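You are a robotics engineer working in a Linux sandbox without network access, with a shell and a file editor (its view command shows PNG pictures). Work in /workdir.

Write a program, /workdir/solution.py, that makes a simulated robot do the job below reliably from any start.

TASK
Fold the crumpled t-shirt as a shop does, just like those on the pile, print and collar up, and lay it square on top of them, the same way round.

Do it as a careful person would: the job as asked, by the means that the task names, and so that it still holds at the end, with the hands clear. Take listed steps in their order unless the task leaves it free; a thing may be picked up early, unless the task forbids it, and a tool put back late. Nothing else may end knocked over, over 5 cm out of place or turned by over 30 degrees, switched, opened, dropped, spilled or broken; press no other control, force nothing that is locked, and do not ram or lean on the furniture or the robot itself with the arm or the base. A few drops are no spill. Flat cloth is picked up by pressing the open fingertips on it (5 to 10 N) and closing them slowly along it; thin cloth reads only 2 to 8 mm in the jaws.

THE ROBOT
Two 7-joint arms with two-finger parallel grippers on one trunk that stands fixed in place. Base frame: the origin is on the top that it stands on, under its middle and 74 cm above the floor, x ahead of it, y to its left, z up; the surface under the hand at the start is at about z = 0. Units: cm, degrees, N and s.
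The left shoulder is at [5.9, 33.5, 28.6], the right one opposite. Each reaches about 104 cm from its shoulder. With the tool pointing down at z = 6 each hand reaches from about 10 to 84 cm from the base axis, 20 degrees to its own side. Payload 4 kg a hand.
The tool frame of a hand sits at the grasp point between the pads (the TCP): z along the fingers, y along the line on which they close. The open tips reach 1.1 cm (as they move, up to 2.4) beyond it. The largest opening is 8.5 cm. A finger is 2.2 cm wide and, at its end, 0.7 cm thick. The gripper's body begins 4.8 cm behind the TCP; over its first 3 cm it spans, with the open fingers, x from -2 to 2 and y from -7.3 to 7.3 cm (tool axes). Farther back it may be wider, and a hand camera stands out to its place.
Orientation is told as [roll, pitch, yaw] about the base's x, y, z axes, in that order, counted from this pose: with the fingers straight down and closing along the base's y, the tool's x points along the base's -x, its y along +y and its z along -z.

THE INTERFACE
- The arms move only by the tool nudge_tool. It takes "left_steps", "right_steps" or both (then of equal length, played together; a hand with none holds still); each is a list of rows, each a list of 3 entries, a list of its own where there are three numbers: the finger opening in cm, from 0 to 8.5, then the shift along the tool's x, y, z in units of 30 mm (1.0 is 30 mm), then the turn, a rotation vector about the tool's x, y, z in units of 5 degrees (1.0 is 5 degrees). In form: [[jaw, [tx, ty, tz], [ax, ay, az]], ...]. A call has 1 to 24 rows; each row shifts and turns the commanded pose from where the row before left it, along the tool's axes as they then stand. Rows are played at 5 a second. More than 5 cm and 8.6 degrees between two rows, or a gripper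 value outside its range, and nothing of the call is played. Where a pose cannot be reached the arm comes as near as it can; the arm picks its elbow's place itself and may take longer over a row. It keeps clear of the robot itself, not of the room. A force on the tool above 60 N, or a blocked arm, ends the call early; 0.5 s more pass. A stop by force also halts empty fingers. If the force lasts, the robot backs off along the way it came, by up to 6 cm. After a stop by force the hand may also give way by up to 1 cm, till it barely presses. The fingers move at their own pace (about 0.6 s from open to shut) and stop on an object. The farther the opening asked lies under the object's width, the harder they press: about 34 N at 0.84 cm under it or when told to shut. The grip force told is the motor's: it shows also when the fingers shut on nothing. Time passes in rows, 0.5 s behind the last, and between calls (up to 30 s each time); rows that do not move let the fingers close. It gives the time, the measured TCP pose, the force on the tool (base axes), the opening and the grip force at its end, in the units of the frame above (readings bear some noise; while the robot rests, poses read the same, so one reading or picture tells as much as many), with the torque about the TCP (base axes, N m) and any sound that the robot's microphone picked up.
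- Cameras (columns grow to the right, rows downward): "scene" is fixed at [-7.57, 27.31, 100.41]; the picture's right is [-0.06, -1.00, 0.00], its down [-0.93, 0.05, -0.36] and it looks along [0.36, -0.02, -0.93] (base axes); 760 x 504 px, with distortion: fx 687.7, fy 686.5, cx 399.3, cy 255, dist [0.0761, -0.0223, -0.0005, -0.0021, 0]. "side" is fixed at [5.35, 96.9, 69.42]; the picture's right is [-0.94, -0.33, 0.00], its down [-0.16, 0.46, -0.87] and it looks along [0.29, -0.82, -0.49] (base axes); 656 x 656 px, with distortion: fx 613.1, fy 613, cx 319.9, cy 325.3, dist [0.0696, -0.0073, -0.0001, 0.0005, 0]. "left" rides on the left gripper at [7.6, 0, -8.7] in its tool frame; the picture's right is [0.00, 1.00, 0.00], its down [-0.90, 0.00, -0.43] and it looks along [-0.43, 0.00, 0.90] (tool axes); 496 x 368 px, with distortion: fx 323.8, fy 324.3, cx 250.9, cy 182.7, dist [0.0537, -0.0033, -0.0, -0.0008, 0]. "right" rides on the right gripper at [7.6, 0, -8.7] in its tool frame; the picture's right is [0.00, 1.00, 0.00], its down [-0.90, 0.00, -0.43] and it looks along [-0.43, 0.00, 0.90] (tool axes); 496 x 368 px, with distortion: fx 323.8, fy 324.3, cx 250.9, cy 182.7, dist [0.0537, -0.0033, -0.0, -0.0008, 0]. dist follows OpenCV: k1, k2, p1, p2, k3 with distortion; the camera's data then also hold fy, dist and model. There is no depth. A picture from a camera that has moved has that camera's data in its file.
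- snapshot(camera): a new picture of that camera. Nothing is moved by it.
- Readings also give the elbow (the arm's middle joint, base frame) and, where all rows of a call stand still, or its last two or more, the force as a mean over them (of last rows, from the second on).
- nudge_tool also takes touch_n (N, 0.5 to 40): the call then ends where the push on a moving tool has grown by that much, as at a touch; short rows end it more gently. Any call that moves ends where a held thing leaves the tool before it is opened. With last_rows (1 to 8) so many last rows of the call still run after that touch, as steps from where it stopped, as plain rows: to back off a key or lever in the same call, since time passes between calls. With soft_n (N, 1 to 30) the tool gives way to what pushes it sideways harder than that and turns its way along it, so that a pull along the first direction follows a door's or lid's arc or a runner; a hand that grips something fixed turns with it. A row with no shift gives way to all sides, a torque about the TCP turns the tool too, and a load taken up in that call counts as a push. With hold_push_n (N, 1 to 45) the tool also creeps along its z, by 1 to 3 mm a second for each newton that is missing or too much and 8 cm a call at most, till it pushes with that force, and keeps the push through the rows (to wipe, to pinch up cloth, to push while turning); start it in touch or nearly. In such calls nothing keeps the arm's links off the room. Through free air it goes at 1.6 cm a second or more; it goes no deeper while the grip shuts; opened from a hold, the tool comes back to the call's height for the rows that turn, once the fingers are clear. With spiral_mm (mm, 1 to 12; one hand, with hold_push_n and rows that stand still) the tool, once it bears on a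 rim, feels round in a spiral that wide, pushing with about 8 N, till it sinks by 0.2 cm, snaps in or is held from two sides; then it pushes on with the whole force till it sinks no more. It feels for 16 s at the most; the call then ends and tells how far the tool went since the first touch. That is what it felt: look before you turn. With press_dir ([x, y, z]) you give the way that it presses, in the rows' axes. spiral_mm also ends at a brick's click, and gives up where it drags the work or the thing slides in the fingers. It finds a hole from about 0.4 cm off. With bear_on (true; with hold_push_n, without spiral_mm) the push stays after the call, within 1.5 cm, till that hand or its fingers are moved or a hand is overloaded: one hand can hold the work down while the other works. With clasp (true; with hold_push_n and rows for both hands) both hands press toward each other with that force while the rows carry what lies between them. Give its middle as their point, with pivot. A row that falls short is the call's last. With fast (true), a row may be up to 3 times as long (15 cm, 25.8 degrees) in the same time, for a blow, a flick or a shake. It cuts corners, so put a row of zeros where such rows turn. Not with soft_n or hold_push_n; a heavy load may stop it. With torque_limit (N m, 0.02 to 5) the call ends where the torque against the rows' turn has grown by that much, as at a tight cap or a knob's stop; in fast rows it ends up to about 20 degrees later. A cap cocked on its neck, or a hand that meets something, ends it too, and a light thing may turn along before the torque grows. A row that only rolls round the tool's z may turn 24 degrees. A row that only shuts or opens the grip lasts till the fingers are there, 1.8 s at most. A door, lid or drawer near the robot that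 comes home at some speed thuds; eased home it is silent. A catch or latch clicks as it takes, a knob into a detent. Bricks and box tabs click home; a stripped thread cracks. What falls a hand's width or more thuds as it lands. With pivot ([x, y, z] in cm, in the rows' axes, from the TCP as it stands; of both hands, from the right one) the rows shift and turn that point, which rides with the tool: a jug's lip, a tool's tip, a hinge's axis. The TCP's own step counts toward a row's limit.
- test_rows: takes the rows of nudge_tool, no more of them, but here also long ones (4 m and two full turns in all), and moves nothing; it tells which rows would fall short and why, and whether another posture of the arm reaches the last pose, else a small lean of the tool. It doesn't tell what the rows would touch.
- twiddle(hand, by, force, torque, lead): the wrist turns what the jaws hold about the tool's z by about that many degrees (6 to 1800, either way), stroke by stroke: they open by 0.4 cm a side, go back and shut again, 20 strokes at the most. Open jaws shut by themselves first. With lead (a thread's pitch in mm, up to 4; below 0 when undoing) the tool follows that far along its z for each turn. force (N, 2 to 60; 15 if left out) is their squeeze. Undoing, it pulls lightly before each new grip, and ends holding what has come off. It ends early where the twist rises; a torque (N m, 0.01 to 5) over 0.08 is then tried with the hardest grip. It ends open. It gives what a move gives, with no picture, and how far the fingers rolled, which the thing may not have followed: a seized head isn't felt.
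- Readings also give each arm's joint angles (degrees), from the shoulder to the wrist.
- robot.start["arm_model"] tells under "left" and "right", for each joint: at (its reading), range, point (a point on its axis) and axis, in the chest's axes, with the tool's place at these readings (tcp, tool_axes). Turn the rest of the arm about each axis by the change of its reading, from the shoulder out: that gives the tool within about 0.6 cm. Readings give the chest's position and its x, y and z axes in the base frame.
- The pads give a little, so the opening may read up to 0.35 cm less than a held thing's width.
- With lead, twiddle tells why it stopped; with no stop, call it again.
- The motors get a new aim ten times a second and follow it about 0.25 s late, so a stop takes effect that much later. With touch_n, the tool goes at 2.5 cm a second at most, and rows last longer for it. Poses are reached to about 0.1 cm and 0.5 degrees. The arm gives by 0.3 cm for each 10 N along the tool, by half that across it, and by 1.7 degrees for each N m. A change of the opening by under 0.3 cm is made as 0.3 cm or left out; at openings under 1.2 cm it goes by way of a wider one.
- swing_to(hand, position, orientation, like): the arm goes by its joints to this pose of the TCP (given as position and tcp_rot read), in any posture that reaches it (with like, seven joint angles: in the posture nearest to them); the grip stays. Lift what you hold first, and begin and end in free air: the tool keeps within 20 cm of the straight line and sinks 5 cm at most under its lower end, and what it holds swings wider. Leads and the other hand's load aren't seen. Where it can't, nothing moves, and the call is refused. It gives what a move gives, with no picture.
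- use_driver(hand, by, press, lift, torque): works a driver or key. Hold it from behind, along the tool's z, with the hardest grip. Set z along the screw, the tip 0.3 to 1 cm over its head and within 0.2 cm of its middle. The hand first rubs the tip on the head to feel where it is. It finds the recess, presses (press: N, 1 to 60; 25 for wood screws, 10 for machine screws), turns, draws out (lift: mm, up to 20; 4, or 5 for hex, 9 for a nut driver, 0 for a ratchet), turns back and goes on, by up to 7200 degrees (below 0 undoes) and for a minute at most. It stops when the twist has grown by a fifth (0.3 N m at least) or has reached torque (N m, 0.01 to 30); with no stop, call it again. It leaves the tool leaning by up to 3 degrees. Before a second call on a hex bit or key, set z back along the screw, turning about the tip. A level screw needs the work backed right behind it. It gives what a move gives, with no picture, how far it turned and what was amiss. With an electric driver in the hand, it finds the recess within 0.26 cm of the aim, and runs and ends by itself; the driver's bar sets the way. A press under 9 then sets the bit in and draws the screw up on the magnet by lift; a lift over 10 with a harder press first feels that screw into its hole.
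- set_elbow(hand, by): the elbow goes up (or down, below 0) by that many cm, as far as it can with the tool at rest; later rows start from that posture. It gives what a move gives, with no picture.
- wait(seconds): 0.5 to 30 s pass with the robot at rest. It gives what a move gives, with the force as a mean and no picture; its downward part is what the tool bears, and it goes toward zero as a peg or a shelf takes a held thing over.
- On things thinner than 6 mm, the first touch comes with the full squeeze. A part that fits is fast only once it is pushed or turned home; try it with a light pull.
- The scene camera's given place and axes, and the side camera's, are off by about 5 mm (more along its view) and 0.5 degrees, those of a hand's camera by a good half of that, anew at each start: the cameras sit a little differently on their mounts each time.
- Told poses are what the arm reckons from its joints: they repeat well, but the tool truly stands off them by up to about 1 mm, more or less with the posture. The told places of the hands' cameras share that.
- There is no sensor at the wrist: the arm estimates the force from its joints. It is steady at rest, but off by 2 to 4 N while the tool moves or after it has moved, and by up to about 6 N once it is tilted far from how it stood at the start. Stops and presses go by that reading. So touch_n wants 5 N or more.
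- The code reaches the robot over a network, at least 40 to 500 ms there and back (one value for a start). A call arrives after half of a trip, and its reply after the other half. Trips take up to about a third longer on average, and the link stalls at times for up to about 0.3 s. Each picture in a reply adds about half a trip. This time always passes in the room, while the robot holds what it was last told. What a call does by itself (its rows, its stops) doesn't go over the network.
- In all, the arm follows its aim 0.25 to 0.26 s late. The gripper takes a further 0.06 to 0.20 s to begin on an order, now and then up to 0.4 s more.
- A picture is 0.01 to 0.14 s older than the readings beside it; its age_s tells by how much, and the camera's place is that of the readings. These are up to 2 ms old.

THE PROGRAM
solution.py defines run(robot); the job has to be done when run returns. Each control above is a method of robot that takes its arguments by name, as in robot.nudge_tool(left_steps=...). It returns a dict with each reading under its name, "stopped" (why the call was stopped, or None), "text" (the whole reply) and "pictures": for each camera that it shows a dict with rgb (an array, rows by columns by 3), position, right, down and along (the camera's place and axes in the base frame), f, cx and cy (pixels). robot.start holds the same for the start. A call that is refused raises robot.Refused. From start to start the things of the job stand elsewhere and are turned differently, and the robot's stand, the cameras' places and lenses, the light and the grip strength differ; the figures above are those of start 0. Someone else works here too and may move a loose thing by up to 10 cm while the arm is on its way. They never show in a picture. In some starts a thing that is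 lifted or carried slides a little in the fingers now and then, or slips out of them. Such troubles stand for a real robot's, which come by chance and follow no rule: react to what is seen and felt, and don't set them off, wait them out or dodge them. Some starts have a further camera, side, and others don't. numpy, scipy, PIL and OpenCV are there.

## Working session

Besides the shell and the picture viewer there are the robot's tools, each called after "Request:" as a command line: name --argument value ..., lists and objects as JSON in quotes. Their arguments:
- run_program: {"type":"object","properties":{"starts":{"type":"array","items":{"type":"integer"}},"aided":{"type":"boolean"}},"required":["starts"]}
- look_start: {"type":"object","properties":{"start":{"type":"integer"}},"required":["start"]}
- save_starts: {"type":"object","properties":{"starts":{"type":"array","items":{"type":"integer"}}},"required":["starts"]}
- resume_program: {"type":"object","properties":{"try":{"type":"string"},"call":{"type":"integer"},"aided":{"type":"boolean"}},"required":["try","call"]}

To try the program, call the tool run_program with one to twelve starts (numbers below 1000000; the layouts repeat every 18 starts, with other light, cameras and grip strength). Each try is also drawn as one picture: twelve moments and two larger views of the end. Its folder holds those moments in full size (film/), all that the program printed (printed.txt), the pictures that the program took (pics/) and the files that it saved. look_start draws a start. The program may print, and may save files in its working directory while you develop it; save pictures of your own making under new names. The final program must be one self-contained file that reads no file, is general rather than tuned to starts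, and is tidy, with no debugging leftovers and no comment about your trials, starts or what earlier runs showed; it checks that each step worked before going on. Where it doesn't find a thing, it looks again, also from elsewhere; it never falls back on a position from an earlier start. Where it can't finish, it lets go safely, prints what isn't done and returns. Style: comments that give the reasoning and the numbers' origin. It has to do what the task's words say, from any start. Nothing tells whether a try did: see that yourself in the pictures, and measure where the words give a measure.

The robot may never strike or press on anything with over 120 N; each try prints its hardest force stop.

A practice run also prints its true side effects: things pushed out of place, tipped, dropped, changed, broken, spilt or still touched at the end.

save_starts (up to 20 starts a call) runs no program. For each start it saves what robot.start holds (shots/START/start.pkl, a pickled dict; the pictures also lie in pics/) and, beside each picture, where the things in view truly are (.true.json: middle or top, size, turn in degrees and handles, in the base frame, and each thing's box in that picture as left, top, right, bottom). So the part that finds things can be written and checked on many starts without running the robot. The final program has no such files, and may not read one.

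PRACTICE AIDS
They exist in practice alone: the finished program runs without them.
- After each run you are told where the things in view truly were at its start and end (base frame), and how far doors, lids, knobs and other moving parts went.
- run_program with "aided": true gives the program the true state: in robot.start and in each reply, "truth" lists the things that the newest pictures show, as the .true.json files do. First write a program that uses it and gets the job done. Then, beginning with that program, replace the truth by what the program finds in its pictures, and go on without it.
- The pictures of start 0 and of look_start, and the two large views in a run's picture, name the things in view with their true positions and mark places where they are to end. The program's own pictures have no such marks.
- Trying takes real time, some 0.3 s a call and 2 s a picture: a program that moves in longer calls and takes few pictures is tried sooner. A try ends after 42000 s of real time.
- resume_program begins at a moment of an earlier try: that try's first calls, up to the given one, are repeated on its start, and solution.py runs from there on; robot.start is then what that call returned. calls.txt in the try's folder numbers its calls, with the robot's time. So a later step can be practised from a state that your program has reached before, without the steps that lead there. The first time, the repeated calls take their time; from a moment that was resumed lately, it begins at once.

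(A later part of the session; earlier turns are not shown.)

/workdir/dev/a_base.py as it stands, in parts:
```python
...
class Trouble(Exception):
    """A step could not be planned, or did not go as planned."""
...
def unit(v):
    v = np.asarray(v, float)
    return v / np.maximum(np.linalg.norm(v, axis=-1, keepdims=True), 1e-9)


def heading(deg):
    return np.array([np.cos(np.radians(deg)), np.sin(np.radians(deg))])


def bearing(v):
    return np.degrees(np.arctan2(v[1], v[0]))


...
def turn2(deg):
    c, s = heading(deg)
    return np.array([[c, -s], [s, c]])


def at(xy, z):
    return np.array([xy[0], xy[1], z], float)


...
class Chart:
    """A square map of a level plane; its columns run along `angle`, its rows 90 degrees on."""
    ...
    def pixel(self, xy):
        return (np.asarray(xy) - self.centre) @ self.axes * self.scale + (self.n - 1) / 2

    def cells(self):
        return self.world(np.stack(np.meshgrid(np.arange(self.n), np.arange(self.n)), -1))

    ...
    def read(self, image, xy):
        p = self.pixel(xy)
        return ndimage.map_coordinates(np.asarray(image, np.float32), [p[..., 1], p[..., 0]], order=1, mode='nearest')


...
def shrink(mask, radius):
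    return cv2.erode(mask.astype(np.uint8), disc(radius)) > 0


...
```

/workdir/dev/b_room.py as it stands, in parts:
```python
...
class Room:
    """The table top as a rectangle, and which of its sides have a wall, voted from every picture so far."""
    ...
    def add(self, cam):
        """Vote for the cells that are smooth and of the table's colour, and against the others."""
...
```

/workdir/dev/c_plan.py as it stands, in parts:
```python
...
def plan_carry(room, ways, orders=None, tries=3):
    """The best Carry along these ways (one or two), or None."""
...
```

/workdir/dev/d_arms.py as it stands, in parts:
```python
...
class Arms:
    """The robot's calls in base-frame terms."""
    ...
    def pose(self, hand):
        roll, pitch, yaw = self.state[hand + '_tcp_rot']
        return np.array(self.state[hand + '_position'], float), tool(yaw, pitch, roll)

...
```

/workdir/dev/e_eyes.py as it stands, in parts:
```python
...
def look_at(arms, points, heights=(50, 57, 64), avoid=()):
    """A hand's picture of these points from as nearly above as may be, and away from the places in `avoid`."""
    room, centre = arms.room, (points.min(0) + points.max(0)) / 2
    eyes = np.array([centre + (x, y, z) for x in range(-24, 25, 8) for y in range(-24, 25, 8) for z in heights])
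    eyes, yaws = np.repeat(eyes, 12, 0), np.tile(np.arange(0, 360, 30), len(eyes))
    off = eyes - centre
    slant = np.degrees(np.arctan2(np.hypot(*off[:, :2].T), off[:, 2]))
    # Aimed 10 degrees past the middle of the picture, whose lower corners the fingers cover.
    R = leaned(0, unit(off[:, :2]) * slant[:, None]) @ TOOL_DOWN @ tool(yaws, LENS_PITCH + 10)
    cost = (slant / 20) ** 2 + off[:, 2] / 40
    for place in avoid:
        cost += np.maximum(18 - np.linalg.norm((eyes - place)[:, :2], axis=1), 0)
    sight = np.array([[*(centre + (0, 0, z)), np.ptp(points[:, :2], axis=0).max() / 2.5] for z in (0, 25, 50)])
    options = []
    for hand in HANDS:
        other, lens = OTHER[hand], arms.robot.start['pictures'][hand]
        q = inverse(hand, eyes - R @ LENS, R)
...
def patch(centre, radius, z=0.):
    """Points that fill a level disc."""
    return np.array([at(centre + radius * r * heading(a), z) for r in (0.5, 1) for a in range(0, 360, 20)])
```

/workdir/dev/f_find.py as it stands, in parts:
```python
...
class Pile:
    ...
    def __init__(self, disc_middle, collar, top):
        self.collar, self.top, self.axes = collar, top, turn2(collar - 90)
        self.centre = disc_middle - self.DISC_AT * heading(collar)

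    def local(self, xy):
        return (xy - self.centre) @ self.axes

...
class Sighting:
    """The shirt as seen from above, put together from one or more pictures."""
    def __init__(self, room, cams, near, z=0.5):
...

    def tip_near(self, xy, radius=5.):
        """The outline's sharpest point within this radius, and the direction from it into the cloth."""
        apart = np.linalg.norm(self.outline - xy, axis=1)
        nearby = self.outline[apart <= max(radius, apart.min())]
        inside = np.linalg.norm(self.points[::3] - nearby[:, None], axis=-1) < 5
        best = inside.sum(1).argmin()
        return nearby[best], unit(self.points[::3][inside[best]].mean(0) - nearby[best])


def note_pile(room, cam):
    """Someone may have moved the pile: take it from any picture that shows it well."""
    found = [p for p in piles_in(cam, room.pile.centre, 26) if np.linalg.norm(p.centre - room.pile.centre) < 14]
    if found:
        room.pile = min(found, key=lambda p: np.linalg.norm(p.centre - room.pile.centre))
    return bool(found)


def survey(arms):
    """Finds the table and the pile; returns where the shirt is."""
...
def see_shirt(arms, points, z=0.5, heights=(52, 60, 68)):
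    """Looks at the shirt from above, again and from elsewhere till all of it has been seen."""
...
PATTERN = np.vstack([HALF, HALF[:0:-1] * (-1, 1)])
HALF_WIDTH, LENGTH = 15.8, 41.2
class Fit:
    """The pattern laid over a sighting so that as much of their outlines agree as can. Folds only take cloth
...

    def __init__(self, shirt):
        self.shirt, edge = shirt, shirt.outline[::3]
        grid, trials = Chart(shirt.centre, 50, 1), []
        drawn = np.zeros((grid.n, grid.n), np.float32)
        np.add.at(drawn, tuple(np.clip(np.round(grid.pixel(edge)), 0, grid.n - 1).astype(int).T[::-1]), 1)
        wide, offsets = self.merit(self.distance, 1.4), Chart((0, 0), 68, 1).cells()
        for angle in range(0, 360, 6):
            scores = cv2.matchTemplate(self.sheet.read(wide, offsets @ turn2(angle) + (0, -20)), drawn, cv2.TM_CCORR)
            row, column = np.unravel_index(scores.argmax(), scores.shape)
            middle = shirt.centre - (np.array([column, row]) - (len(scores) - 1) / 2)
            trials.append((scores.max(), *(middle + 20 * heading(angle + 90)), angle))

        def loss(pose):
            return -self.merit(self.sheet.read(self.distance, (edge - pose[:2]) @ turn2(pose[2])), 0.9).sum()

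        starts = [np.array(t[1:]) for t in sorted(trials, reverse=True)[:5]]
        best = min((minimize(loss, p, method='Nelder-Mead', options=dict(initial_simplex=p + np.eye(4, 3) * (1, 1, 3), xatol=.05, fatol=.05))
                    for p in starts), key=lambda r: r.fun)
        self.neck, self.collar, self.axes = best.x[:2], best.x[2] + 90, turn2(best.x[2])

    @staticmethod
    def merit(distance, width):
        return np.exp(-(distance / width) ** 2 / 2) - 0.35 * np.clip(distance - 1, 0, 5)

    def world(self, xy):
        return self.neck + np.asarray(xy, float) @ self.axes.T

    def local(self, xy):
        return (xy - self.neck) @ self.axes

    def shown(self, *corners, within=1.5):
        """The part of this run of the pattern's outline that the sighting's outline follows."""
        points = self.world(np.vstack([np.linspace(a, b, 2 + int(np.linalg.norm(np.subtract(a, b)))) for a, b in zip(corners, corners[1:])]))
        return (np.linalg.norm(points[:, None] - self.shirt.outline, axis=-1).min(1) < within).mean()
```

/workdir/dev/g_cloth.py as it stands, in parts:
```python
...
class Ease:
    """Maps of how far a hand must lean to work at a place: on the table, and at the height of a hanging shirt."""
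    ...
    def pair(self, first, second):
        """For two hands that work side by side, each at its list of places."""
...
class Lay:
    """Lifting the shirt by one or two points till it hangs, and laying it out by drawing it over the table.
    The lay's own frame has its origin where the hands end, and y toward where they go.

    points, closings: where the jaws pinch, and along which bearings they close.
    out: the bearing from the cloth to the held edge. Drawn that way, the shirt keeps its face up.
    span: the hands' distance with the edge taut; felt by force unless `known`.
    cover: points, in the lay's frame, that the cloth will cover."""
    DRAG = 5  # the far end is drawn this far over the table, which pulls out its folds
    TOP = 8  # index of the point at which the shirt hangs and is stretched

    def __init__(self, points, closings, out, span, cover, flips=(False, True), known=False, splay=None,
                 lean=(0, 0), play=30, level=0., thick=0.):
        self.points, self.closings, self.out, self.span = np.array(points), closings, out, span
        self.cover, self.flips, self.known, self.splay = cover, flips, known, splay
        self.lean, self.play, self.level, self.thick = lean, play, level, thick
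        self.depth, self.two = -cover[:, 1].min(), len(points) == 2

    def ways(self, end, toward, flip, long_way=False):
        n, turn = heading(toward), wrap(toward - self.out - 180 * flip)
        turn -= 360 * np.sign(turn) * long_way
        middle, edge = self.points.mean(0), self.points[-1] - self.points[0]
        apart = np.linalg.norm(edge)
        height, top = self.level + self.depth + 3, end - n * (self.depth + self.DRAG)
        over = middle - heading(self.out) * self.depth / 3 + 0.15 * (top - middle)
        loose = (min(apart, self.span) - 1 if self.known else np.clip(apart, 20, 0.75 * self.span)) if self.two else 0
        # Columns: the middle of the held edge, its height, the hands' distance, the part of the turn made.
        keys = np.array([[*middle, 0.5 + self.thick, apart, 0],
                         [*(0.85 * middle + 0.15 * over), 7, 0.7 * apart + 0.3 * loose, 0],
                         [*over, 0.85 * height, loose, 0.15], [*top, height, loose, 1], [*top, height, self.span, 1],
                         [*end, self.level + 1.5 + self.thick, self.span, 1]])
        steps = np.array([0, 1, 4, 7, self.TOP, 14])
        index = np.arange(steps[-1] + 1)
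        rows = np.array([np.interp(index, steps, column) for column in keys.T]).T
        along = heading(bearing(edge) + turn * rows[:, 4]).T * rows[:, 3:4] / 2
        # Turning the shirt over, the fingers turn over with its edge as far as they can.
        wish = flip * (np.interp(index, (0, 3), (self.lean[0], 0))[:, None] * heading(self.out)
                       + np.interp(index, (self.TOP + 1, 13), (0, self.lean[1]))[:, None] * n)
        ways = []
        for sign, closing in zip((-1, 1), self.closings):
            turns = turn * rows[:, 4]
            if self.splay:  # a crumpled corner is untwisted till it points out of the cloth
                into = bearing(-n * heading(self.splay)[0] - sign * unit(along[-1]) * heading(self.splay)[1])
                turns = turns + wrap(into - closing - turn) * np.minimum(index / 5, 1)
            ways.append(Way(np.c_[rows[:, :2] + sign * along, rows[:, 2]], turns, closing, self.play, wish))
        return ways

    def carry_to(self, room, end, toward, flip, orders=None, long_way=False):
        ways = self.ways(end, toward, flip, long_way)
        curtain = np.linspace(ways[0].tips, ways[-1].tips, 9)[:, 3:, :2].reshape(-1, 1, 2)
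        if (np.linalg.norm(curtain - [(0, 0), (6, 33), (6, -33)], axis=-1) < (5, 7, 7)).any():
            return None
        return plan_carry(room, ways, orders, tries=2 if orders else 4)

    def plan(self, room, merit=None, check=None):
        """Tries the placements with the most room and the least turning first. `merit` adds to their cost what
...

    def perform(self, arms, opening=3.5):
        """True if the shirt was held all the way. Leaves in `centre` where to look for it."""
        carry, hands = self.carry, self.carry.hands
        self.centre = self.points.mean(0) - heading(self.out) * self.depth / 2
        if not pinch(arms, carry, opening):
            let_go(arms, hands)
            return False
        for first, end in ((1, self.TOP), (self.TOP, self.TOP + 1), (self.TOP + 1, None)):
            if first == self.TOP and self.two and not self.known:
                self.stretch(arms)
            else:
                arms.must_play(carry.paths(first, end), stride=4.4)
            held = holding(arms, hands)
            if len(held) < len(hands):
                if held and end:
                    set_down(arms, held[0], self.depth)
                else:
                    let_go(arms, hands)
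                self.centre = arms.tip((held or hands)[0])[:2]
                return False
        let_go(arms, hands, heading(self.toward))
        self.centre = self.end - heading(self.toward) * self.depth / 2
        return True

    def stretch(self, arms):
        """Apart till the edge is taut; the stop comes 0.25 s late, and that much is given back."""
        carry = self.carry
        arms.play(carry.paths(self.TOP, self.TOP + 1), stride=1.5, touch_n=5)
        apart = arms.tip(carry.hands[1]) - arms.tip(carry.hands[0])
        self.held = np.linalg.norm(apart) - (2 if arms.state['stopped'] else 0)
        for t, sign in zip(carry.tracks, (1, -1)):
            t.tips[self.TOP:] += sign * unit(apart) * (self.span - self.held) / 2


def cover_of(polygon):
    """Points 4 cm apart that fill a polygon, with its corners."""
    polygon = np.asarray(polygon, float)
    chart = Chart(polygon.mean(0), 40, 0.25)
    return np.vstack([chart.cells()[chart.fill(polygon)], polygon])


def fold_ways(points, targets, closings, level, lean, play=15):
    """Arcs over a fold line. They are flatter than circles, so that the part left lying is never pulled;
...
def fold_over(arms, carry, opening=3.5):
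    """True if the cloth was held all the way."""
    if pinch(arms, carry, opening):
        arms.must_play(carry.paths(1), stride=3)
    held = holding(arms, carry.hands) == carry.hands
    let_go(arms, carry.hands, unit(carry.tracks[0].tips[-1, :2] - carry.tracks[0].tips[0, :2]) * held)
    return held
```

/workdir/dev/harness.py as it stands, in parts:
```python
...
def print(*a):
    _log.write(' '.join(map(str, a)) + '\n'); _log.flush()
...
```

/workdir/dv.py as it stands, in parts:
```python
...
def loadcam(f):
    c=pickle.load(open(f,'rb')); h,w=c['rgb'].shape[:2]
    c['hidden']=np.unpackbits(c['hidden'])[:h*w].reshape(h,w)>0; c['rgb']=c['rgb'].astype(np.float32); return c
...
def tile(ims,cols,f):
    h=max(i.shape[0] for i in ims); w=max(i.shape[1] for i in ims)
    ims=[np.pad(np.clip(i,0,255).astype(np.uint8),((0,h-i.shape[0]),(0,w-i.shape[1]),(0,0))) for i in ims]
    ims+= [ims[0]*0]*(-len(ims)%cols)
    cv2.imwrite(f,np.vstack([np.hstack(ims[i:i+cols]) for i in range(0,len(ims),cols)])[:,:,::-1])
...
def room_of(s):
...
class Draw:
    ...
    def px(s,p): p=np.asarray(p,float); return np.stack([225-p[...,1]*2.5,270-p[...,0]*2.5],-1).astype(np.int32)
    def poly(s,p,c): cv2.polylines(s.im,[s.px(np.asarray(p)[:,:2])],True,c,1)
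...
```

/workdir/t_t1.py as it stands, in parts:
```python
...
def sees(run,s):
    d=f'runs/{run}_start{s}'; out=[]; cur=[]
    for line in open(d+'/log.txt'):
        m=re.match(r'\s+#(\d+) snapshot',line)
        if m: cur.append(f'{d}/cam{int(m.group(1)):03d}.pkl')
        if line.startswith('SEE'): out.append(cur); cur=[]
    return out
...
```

View /workdir/view/a.png

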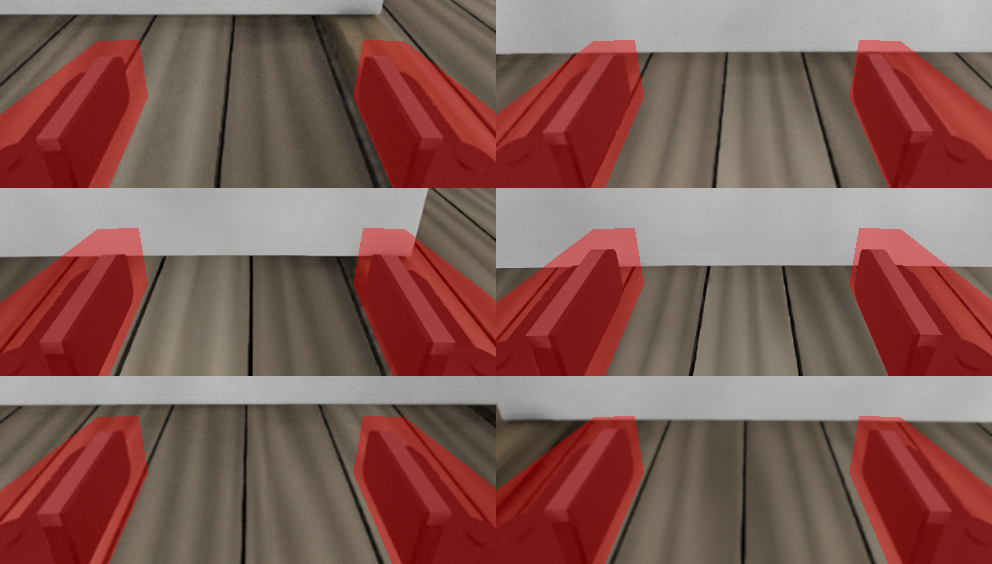

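```bash
cd /workdir && python3 - <<'E'
s=open('dev/e_eyes.py').read()
s=s.replace("    # Aimed 10 degrees past the middle of the picture, whose lower corners the fingers cover.","    # The points are put 8 degrees above the middle of the picture, whose lower corners the fingers cover.").replace("LENS_PITCH + 10","LENS_PITCH - 8")
open('dev/e_eyes.py','w').write(s)
s=open('dev/f_find.py').read()
s=s.replace("""    def tip_near(self""","""    def inside(self, xy, margin):
        \"\"\"The nearest point that lies this far inside the outline.\"\"\"
        core = self.chart.cells()[shrink(self.mask, margin * self.chart.scale)]
        return core[np.linalg.norm(core - xy, axis=1).argmin()]

    def tip_near(self""")
a=s.index("    def __init__(self, shirt):\n        self.shirt, edge"); b=s.index("    @staticmethod\n    def merit")
s=s[:a]+'''    def __init__(self, shirt, before=None):
        """With `before`, the shirt has been folded where it lay, and the fit is only touched up."""
        self.shirt, edge = shirt, shirt.outline[::3]

        def loss(pose):
            return -self.merit(self.sheet.read(self.distance, (edge - pose[:2]) @ turn2(pose[2])), 0.9).sum()

        starts = [np.r_[before.neck, before.collar - 90]] if before else self.guesses(edge)
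        best = min((minimize(loss, p, method='Nelder-Mead',
                             options=dict(initial_simplex=p + np.eye(4, 3) * (1, 1, 3), xatol=.05, fatol=.05))
                    for p in starts), key=lambda r: r.fun)
        self.neck, self.collar, self.axes = best.x[:2], best.x[2] + 90, turn2(best.x[2])
        self.agreement, self.outline = -best.fun / len(edge), self.local(shirt.outline)

    def guesses(self, edge):
        grid, trials = Chart(self.shirt.centre, 50, 1), []
        drawn = np.zeros((grid.n, grid.n), np.float32)
        np.add.at(drawn, tuple(np.clip(np.round(grid.pixel(edge)), 0, grid.n - 1).astype(int).T[::-1]), 1)
        wide, offsets = self.merit(self.distance, 1.4), Chart((0, 0), 68, 1).cells()
        for angle in range(0, 360, 6):
            scores = cv2.matchTemplate(self.sheet.read(wide, offsets @ turn2(angle) + (0, -20)), drawn, cv2.TM_CCORR)
            row, column = np.unravel_index(scores.argmax(), scores.shape)
            middle = self.shirt.centre - (np.array([column, row]) - (len(scores) - 1) / 2)
            trials.append((scores.max(), *(middle + 20 * heading(angle + 90)), angle))
        return [np.array(t[1:]) for t in sorted(trials, reverse=True)[:5]]

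'''+s[b:]
s+='''
    def side_at(self, side, y):
        """How far out the cloth reaches on this side (1 or -1) at this y."""
        near = self.outline[abs(self.outline[:, 1] - y) < 1]
        return (side * near[:, 0]).max() if len(near) else 0.

    def end_at(self, end, x):
        """The y that the cloth reaches at this x, toward the collar (1) or the hem (-1)."""
        near = self.outline[abs(self.outline[:, 0] - x) < 1]
        return end * (end * near[:, 1]).max() if len(near) else -20.

    def farthest(self, direction, near, radius):
        """The outline's point round `near` that lies farthest in this direction."""
        apart = np.linalg.norm(self.outline - near, axis=1)
        nearby = self.outline[apart <= max(radius, apart.min() + 2)]
        reach = nearby @ unit(direction)
        return nearby[reach > reach.max() - 0.4].mean(0)
'''
open('dev/f_find.py','w').write(s)
s=open('dev/g_cloth.py').read()
s=s.replace("    DRAG = 5  # the far end is drawn this far over the table, which pulls out its folds\n","")
s=s.replace("self.DRAG","self.drag").replace("level=0., thick=0.):","level=0., thick=0., drag=5.):").replace("self.lean, self.play, self.level, self.thick = lean, play, level, thick","self.lean, self.play, self.level, self.thick, self.drag = lean, play, level, thick, drag")
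s=s.replace("""that the cloth will cover.\"\"\"""","""that the cloth will cover.
    drag: how far its far end is drawn over the table, which pulls out its folds.\"\"\"""")
s=s.replace("""    def perform(self, arms, opening=3.5):
        \"\"\"True if the shirt was held all the way. Leaves in `centre` where to look for it.\"\"\"
        carry, hands = self.carry, self.carry.hands
        self.centre = self.points.mean(0) - heading(self.out) * self.depth / 2
""","""    def perform(self, arms, opening=3.5):
        \"\"\"True if the shirt was held all the way. Leaves in `expected` the points where to look for it.\"\"\"
        carry, hands = self.carry, self.carry.hands
        self.expected = self.covered(self.points.mean(0), self.out)
""").replace("self.centre = arms.tip((held or hands)[0])[:2]","self.expected = patch(arms.tip((held or hands)[0])[:2], 24)").replace("self.centre = self.end - heading(self.toward) * self.depth / 2","self.expected = self.covered(self.end, self.toward)")
s=s.replace("""    def stretch(self""","""    def covered(self, end, toward):
        middle = self.cover.mean(0)
        xy = end + (middle + 1.15 * (self.cover - middle)) @ turn2(toward - 90).T
        return np.c_[xy, np.zeros(len(xy))]

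    def stretch(self""")
s=s.replace("chart = Chart(polygon.mean(0), 40, 0.25)","chart = Chart(polygon.mean(0), 40, 0.2)").replace("Points 4 cm apart","Points 5 cm apart")
open('dev/g_cloth.py','w').write(s)
E
cat > dev/h_job.py <<'E'


# ---------------------------------------------------------------- the job

V = dict(hem='A', side='X', half='hem', hands=1, lean=35)
FOLD_AT = 9.4  # the side folds, from the middle: half the pile's width
SIDES = (-1, 1)


def note(*what):
    pass


def hem_lay(fit, flip):
    inset, closing = {'A': ((2., 2.), 45), 'B': ((2.5, 1.4), 0), 'C': ((1.5, 2.3), 90)}[V['hem']]
    corners = [fit.farthest((s, -1), (s * HALF_WIDTH, -LENGTH), 5) for s in SIDES]
    points = [fit.shirt.inside(fit.world(c + np.multiply(inset, (-s, 1))), 1.2) for c, s in zip(corners, SIDES)]
    out = bearing(points[1] - points[0]) - 90
    return Lay(points, [out + 90 + s * (90 - closing) for s in SIDES][::-1], out, 30,
               cover_of((PATTERN + (0, LENGTH - 2)) * (0.95, -1)), flips=(flip,), lean=(V['lean'], V['lean']), play=15)


def corner_lay(shirt, places, span=47, depth=30):
    """By the two tips near these places."""
    tips, intos = zip(*(shirt.tip_near(p) for p in places))
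    points = [tip + 2.8 * into for tip, into in zip(tips, intos)]
    out = bearing(points[1] - points[0]) + 90
    out += 180 * ((shirt.centre - points[0]) @ heading(out) > 0)
    return Lay(points, [bearing(into) for into in intos], out, span,
               cover_of([(-23, 1), (23, 1), (16, -8), (16, -depth), (-16, -depth), (-16, -8)]), splay=60)


def tip_lay(shirt, place):
    """By the one tip near this place; whatever then trails is a corner."""
    tip, into = shirt.tip_near(place)
    return Lay([tip + 2.8 * into], [bearing(into)], bearing(-into), 0,
               cover_of([(-3, 2), (3, 2), (11, -22), (9, -43), (-9, -43), (-11, -22)]), flips=(False,), play=45)


def side_fold_ways(world, collar, side, corner, sleeve, second):
    inset = {'X': (2.2, 1.8), 'Y': (1.4, 2.6)}[V['side']]
    points = np.array([corner + (-side * inset[0], inset[1]), sleeve - (side * 2.5, 0)])
    # The pleat in the jaws takes up some cloth, so the hands stop that much short of the mirrored place.
    targets = points * (-1, 1) + (side * (2 * FOLD_AT + 1.0), 0)
    return fold_ways(world(points), world(targets), [collar + 90 * (V['side'] == 'X')] * 2, (0.5, 1.8 + 0.7 * second),
                     (V['lean'], V['lean']))


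def half_fold_ways(world, collar, middle, hem, xs):
    if V['half'] == 'hem':
        points, targets = [(middle + x, hem + 2.2) for x in xs], [(middle + x, -4.5) for x in xs]
    else:
        points, targets = [(middle + x, -2.6) for x in xs], [(middle + x, -38.6) for x in xs]
    ways = fold_ways(world(points), world(targets), [collar] * len(xs), (1., 3.), (0, V['lean']))
    return ways


def folding_cost(room, ends, toward):
    """How awkward the three folds would be after a hem lay that ends at these places."""
    def place(x, y):
        return ends + np.array([x, -(y + LENGTH - 2)]) @ turn2(toward - 90).T

    return (sum(room.ease.pair([place(14 * s, -39), place(6 * s, -39)], [place(21 * s, -11), place(-2 * s, -11)]) for s in SIDES)
            + room.ease.pair([place(-6, -39), place(-6, -4)], [place(6, -39), place(6, -4)]))


def folding_check(room, end, toward):
    def world(xy):
        return end - (np.asarray(xy) + (0, LENGTH - 2)) @ turn2(toward - 90).T

    cost = 0
    for ways in [side_fold_ways(world, toward + 180, s, np.array([s * HALF_WIDTH, -LENGTH]), np.array([s * 23, -10.]), 0) for s in SIDES] \
            + [half_fold_ways(world, toward + 180, 0, -LENGTH, (-6.3, 6.3))]:
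        carry = plan_carry(room, ways, tries=1)
        cost += carry.strain / 6 if carry else 6
    return cost


def lies_flat(fit):
    sides = [fit.side_at(s, y) for s in SIDES for y in (-20, -26, -32)]
    hem = [fit.end_at(-1, x) for x in (-9, 0, 9)]
    note('flat?', np.round(sides, 1), np.round(hem, 1), round(fit.shown(*PATTERN[[-3, -2, -1, 0, 1, 2, 3]], within=1.8), 2))
    return (fit.shown(*PATTERN[[-3, -2, -1, 0, 1, 2, 3]], within=1.8) > 0.85 and min(sides) > HALF_WIDTH - 2.5
            and max(hem) < 4.5 - LENGTH)


def next_lay(room, shirt, fit, rounds):
    """The first of the promising lays for which there is room."""
    face_up = shirt.blue.sum() > 4 * shirt.chart.scale ** 2
    hem = fit.shown((-HALF_WIDTH, -LENGTH), (HALF_WIDTH, -LENGTH), within=1.8)
    note('agreement %.2f hem %.2f face_up %s' % (fit.agreement, hem, face_up))
    if fit.agreement > 0.4 and (hem > 0.8 or lies_flat(fit)):
        lay = hem_lay(fit, face_up)
        if lay.plan(room, lambda ends, toward: folding_cost(room, ends, toward), lambda end, toward: folding_check(room, end, toward)):
            return lay, 'hem'
    sleeves = fit.world([(-23, -10), (23, -10)])
    hull = cv2.convexHull(shirt.outline.astype(np.float32))[:, 0]
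    ends = hull[list(np.unravel_index(np.linalg.norm(hull[:, None] - hull, axis=-1).argmax(), (len(hull),) * 2))]
    if shirt.area > 760 and fit.agreement > 0.4 and np.linalg.norm(sleeves[:, None] - shirt.outline, axis=-1).min(1).max() < 7:
        ends = sleeves
    if np.linalg.norm(ends[0] - ends[1]) > 33:
        lay = corner_lay(shirt, ends)
        if lay.plan(room):
            return lay, 'corners'
    for place in sorted(ends, key=lambda p: -np.linalg.norm(p - shirt.centre)):
        lay = tip_lay(shirt, place)
        if lay.plan(room, lambda ends, toward: 2 * room.ease.pair([ends], [ends - 38 * heading(toward)])):
            return lay, 'tip'
    raise Trouble('no corner of the shirt is within reach')


def look(arms, points, z=0.5, **options):
    return see_shirt(arms, points, z, **options)


def spread_out(arms, shirt):
    """Lays the shirt out again and again till it is flat and face down."""
    for rounds in range(7):
        fit = Fit(shirt)
        if shirt.area > 1100 and lies_flat(fit) and shirt.blue.sum() < 4 * shirt.chart.scale ** 2:
            return fit
        lay, kind = next_lay(arms.room, shirt, fit, rounds)
        note('LAY', kind, 'cost %.1f' % lay.cost, lay.end, lay.toward, 'flip', lay.flip, 'strain %.1f slack %.1f' % (lay.carry.strain, lay.carry.slack))
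        note('held', lay.perform(arms), getattr(lay, 'held', None))
        shirt = look(arms, lay.expected)
    raise Trouble('the shirt would not lie flat')


def strip_report(fit):
    note('STRIP', [np.round([fit.side_at(s, y) for y in (-4, -10, -16, -22, -28, -34, -38)], 1).tolist() for s in SIDES],
         np.round([fit.end_at(-1, x) for x in (-6, 0, 6)], 1), np.round([fit.end_at(1, x) for x in (-6, 0, 6)], 1))


def outline_points(fit):
    xy = fit.shirt.centre + 1.1 * (fit.shirt.outline[::20] - fit.shirt.centre)
    return np.c_[xy, np.zeros(len(xy))]


def fold(arms, fit):
    room = arms.room
    for second, side in enumerate(SIDES):
        for attempt in range(2):
            corner = fit.farthest((side, -1), (side * HALF_WIDTH, -LENGTH), 6)
            sleeve = fit.farthest((side, 0), (side * 22, -10), 7)
            ways = side_fold_ways(fit.world, fit.collar, side, corner, sleeve, second)
            carry = plan_carry(room, ways)
            note('SIDE', side, corner.round(1), sleeve.round(1), carry and (round(carry.strain, 1), [t.leans[[0, -1]].round().tolist() for t in carry.tracks]))
            held = all(fold_over(arms, c) for c in ([carry] if carry else [plan_carry(room, [w]) for w in ways]))
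            fit = Fit(look(arms, outline_points(fit), 1.), fit)
            strip_report(fit)
            if held:
                break
    middle = np.mean([fit.side_at(1, y) - fit.side_at(-1, y) for y in (-36, -33)]) / 2
    for attempt in range(2):
        hem = max(fit.end_at(-1, middle + x) for x in (-6, 6))
        carry = plan_carry(room, half_fold_ways(fit.world, fit.collar, middle, hem, (-6.3, 6.3))) \
            or plan_carry(room, half_fold_ways(fit.world, fit.collar, middle, hem, (0,)))
        note('HALF', middle, hem, carry.hands, round(carry.strain, 1), [t.leans[[0, -1]].round().tolist() for t in carry.tracks])
        if fold_over(arms, carry):
            break
    fit.shirt = look(arms, outline_points(fit), 1.5)
    fit.outline = fit.local(fit.shirt.outline)
    strip_report(fit)
    return fit


def put_on_pile(arms, fit):
    room, flip = arms.room, V['half'] == 'hem'
    note_pile(room, look_at(arms, patch(room.pile.centre, 16, room.pile.top), heights=(38, 44)))
    end = -1 if flip else 1
    edge = np.mean([fit.end_at(end, x) for x in (-5, 0, 5)])
    middle = np.mean([fit.side_at(1, y) - fit.side_at(-1, y) for y in edge - end * np.array([3, 5, 7])]) / 2
    for xs in ((-6.2, 6.2), (0,))[2 - V['hands']:]:
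        lay = Lay(fit.world([(middle + x, edge - 2 * end) for x in xs]), [fit.collar] * len(xs), fit.collar + 180 * flip, 2 * xs[-1],
                  cover_of([(-9, 2), (9, 2), (9, -20), (-9, -20)]), known=True, lean=(0, V['lean']), play=0, level=room.pile.top, thick=1., drag=3)
        lay.end, lay.toward = room.pile.world((0, -10)), room.pile.collar + 180
        lay.carry = lay.carry_to(room, lay.end, lay.toward, flip) or lay.carry_to(room, lay.end, lay.toward, flip, long_way=True)
        if lay.carry:
            break
    note('CARRY', lay.carry.hands, round(lay.carry.strain, 1), [t.leans[[0, -1]].round().tolist() for t in lay.carry.tracks])
    note('held', lay.perform(arms, 4.))


def run(robot):
    room = Room()
    arms = Arms(robot, room)
    near = survey(arms)
    shirt = look(arms, patch(near, 20), 1.5)
    room.ease = Ease(room)
    put_on_pile(arms, fold(arms, spread_out(arms, shirt)))
E
python3 - <<'E'
import pickle
print({int(round(pickle.load(open(f'/workdir/shots/{s}/start.pkl','rb'))['left_position'][0]*100)):s for s in range(18)})
E
cat > t_j1.py <<'E'
from dv import *
from t_t1 import sees
import sys
G=globals()
def note(*a): print('     ',*a)
ims=[]
for s,k in [(0,0),(0,1),(0,2),(0,3),(3,2),(4,3),(5,3),(7,2),(9,2),(12,2),(15,2),(6,3)]:
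    room,_=room_of(s%18); t0=time.time(); room.ease=Ease(room); t1=time.time()
    cams=[loadcam(f) for f in sees('008',s)[k]]; t=[t for t in cams[-1]['truth'] if 'neck' in t][0]
    S=Sighting(room,cams,np.array(t['centre'][:2])); F=Fit(S)
    import dv; dv.note=note
    lay,kind=next_lay(room,S,F,0); print(s,k,kind,'cost %.1f'%lay.cost,lay.end,lay.toward,lay.flip,'strain %.1f slack %.1f'%(lay.carry.strain,lay.carry.slack),'ease %.1f plan %.1f'%(t1-t0,time.time()-t1))
    d=Draw(room,f'{s}:{k} {kind}'); d.poly(S.outline,(0,0,0)); d.carry(lay.carry)
    for p in lay.covered(lay.end,lay.toward): cv2.circle(d.im,tuple(d.px(p[:2])),1,(0,180,0),-1)
    ims.append(d.im[60:340])
tile(ims,4,'view/a.png')
E
python3 t_j1.py
```

```text
{4524: 0, 4508: 1, 5403: 2, 3779: 3, 3679: 4, 4477: 5, 5431: 6, 4182: 7, 4554: 8, 4551: 9, 4596: 10, 4594: 11, 4712: 12, 4515: 13, 4127: 14, 4560: 15, 4577: 16, 3880: 17}
      agreement 0.44 hem 0.00 face_up False
      flat? [-5.6  0.   0.  13.7  0.   0. ] [-20.  -15.4 -20.7] 0.42
0 0 tip cost 0.5 [42. 21.] 285.0 False strain 0.1 slack 1.6 ease 1.5 plan 0.4
      agreement 0.40 hem 0.00 face_up False
      flat? [0. 0. 0. 0. 0. 0.] [-18.6 -17.8 -14.6] 0.89
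0 1 corners cost 1.2 [48. 27.] 0.0 True strain 1.1 slack 1.3 ease 1.4 plan 0.5
      agreement 0.44 hem 0.09 face_up False
      flat? [15.7 15.8 16.1 11.8  3.5 -3.8] [-36.1 -28.9 -21.4] 0.76
0 2 corners cost 1.3 [15. 33.] 180.0 True strain 0.8 slack 0.5 ease 1.3 plan 0.8
      agreement 0.48 hem 1.00 face_up False
0 3 hem cost 14.0 [33. 39.] 75.0 False strain 3.0 slack 0.8 ease 1.3 plan 1.7
      agreement 0.58 hem 1.00 face_up False
3 2 hem cost 6.0 [24. 21.] 120.0 False strain 0.6 slack 0.9 ease 1.5 plan 7.4
      agreement 0.41 hem 0.94 face_up True
4 3 hem cost 14.3 [18. 24.] 120.0 True strain 5.1 slack 1.0 ease 1.5 plan 8.6
      agreement 0.53 hem 1.00 face_up True
5 3 hem cost 9.7 [24. 27.] 119.0 True strain 5.8 slack 1.0 ease 1.5 plan 13.1
      agreement 0.47 hem 1.00 face_up False
7 2 hem cost 17.7 [39. 39.] 75.0 False strain 2.2 slack 1.1 ease 1.4 plan 6.2
      agreement 0.57 hem 1.00 face_up False
9 2 hem cost 6.1 [ 24. -18.] 240.0 False strain 1.1 slack 1.0 ease 1.3 plan 12.2
      agreement 0.55 hem 1.00 face_up False
12 2 hem cost 6.1 [27. 18.] 105.0 False strain 0.5 slack 1.9 ease 1.4 plan 4.2
      agreement 0.57 hem 1.00 face_up False
15 2 hem cost 6.5 [ 24. -21.] 240.0 False strain 0.9 slack 0.9 ease 1.3 plan 7.8
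      agreement 0.70 hem 0.97 face_up True
6 3 hem cost 8.9 [27. 24.] 106.0 True strain 6.1 slack 1.0 ease 1.4 plan 12.6
```

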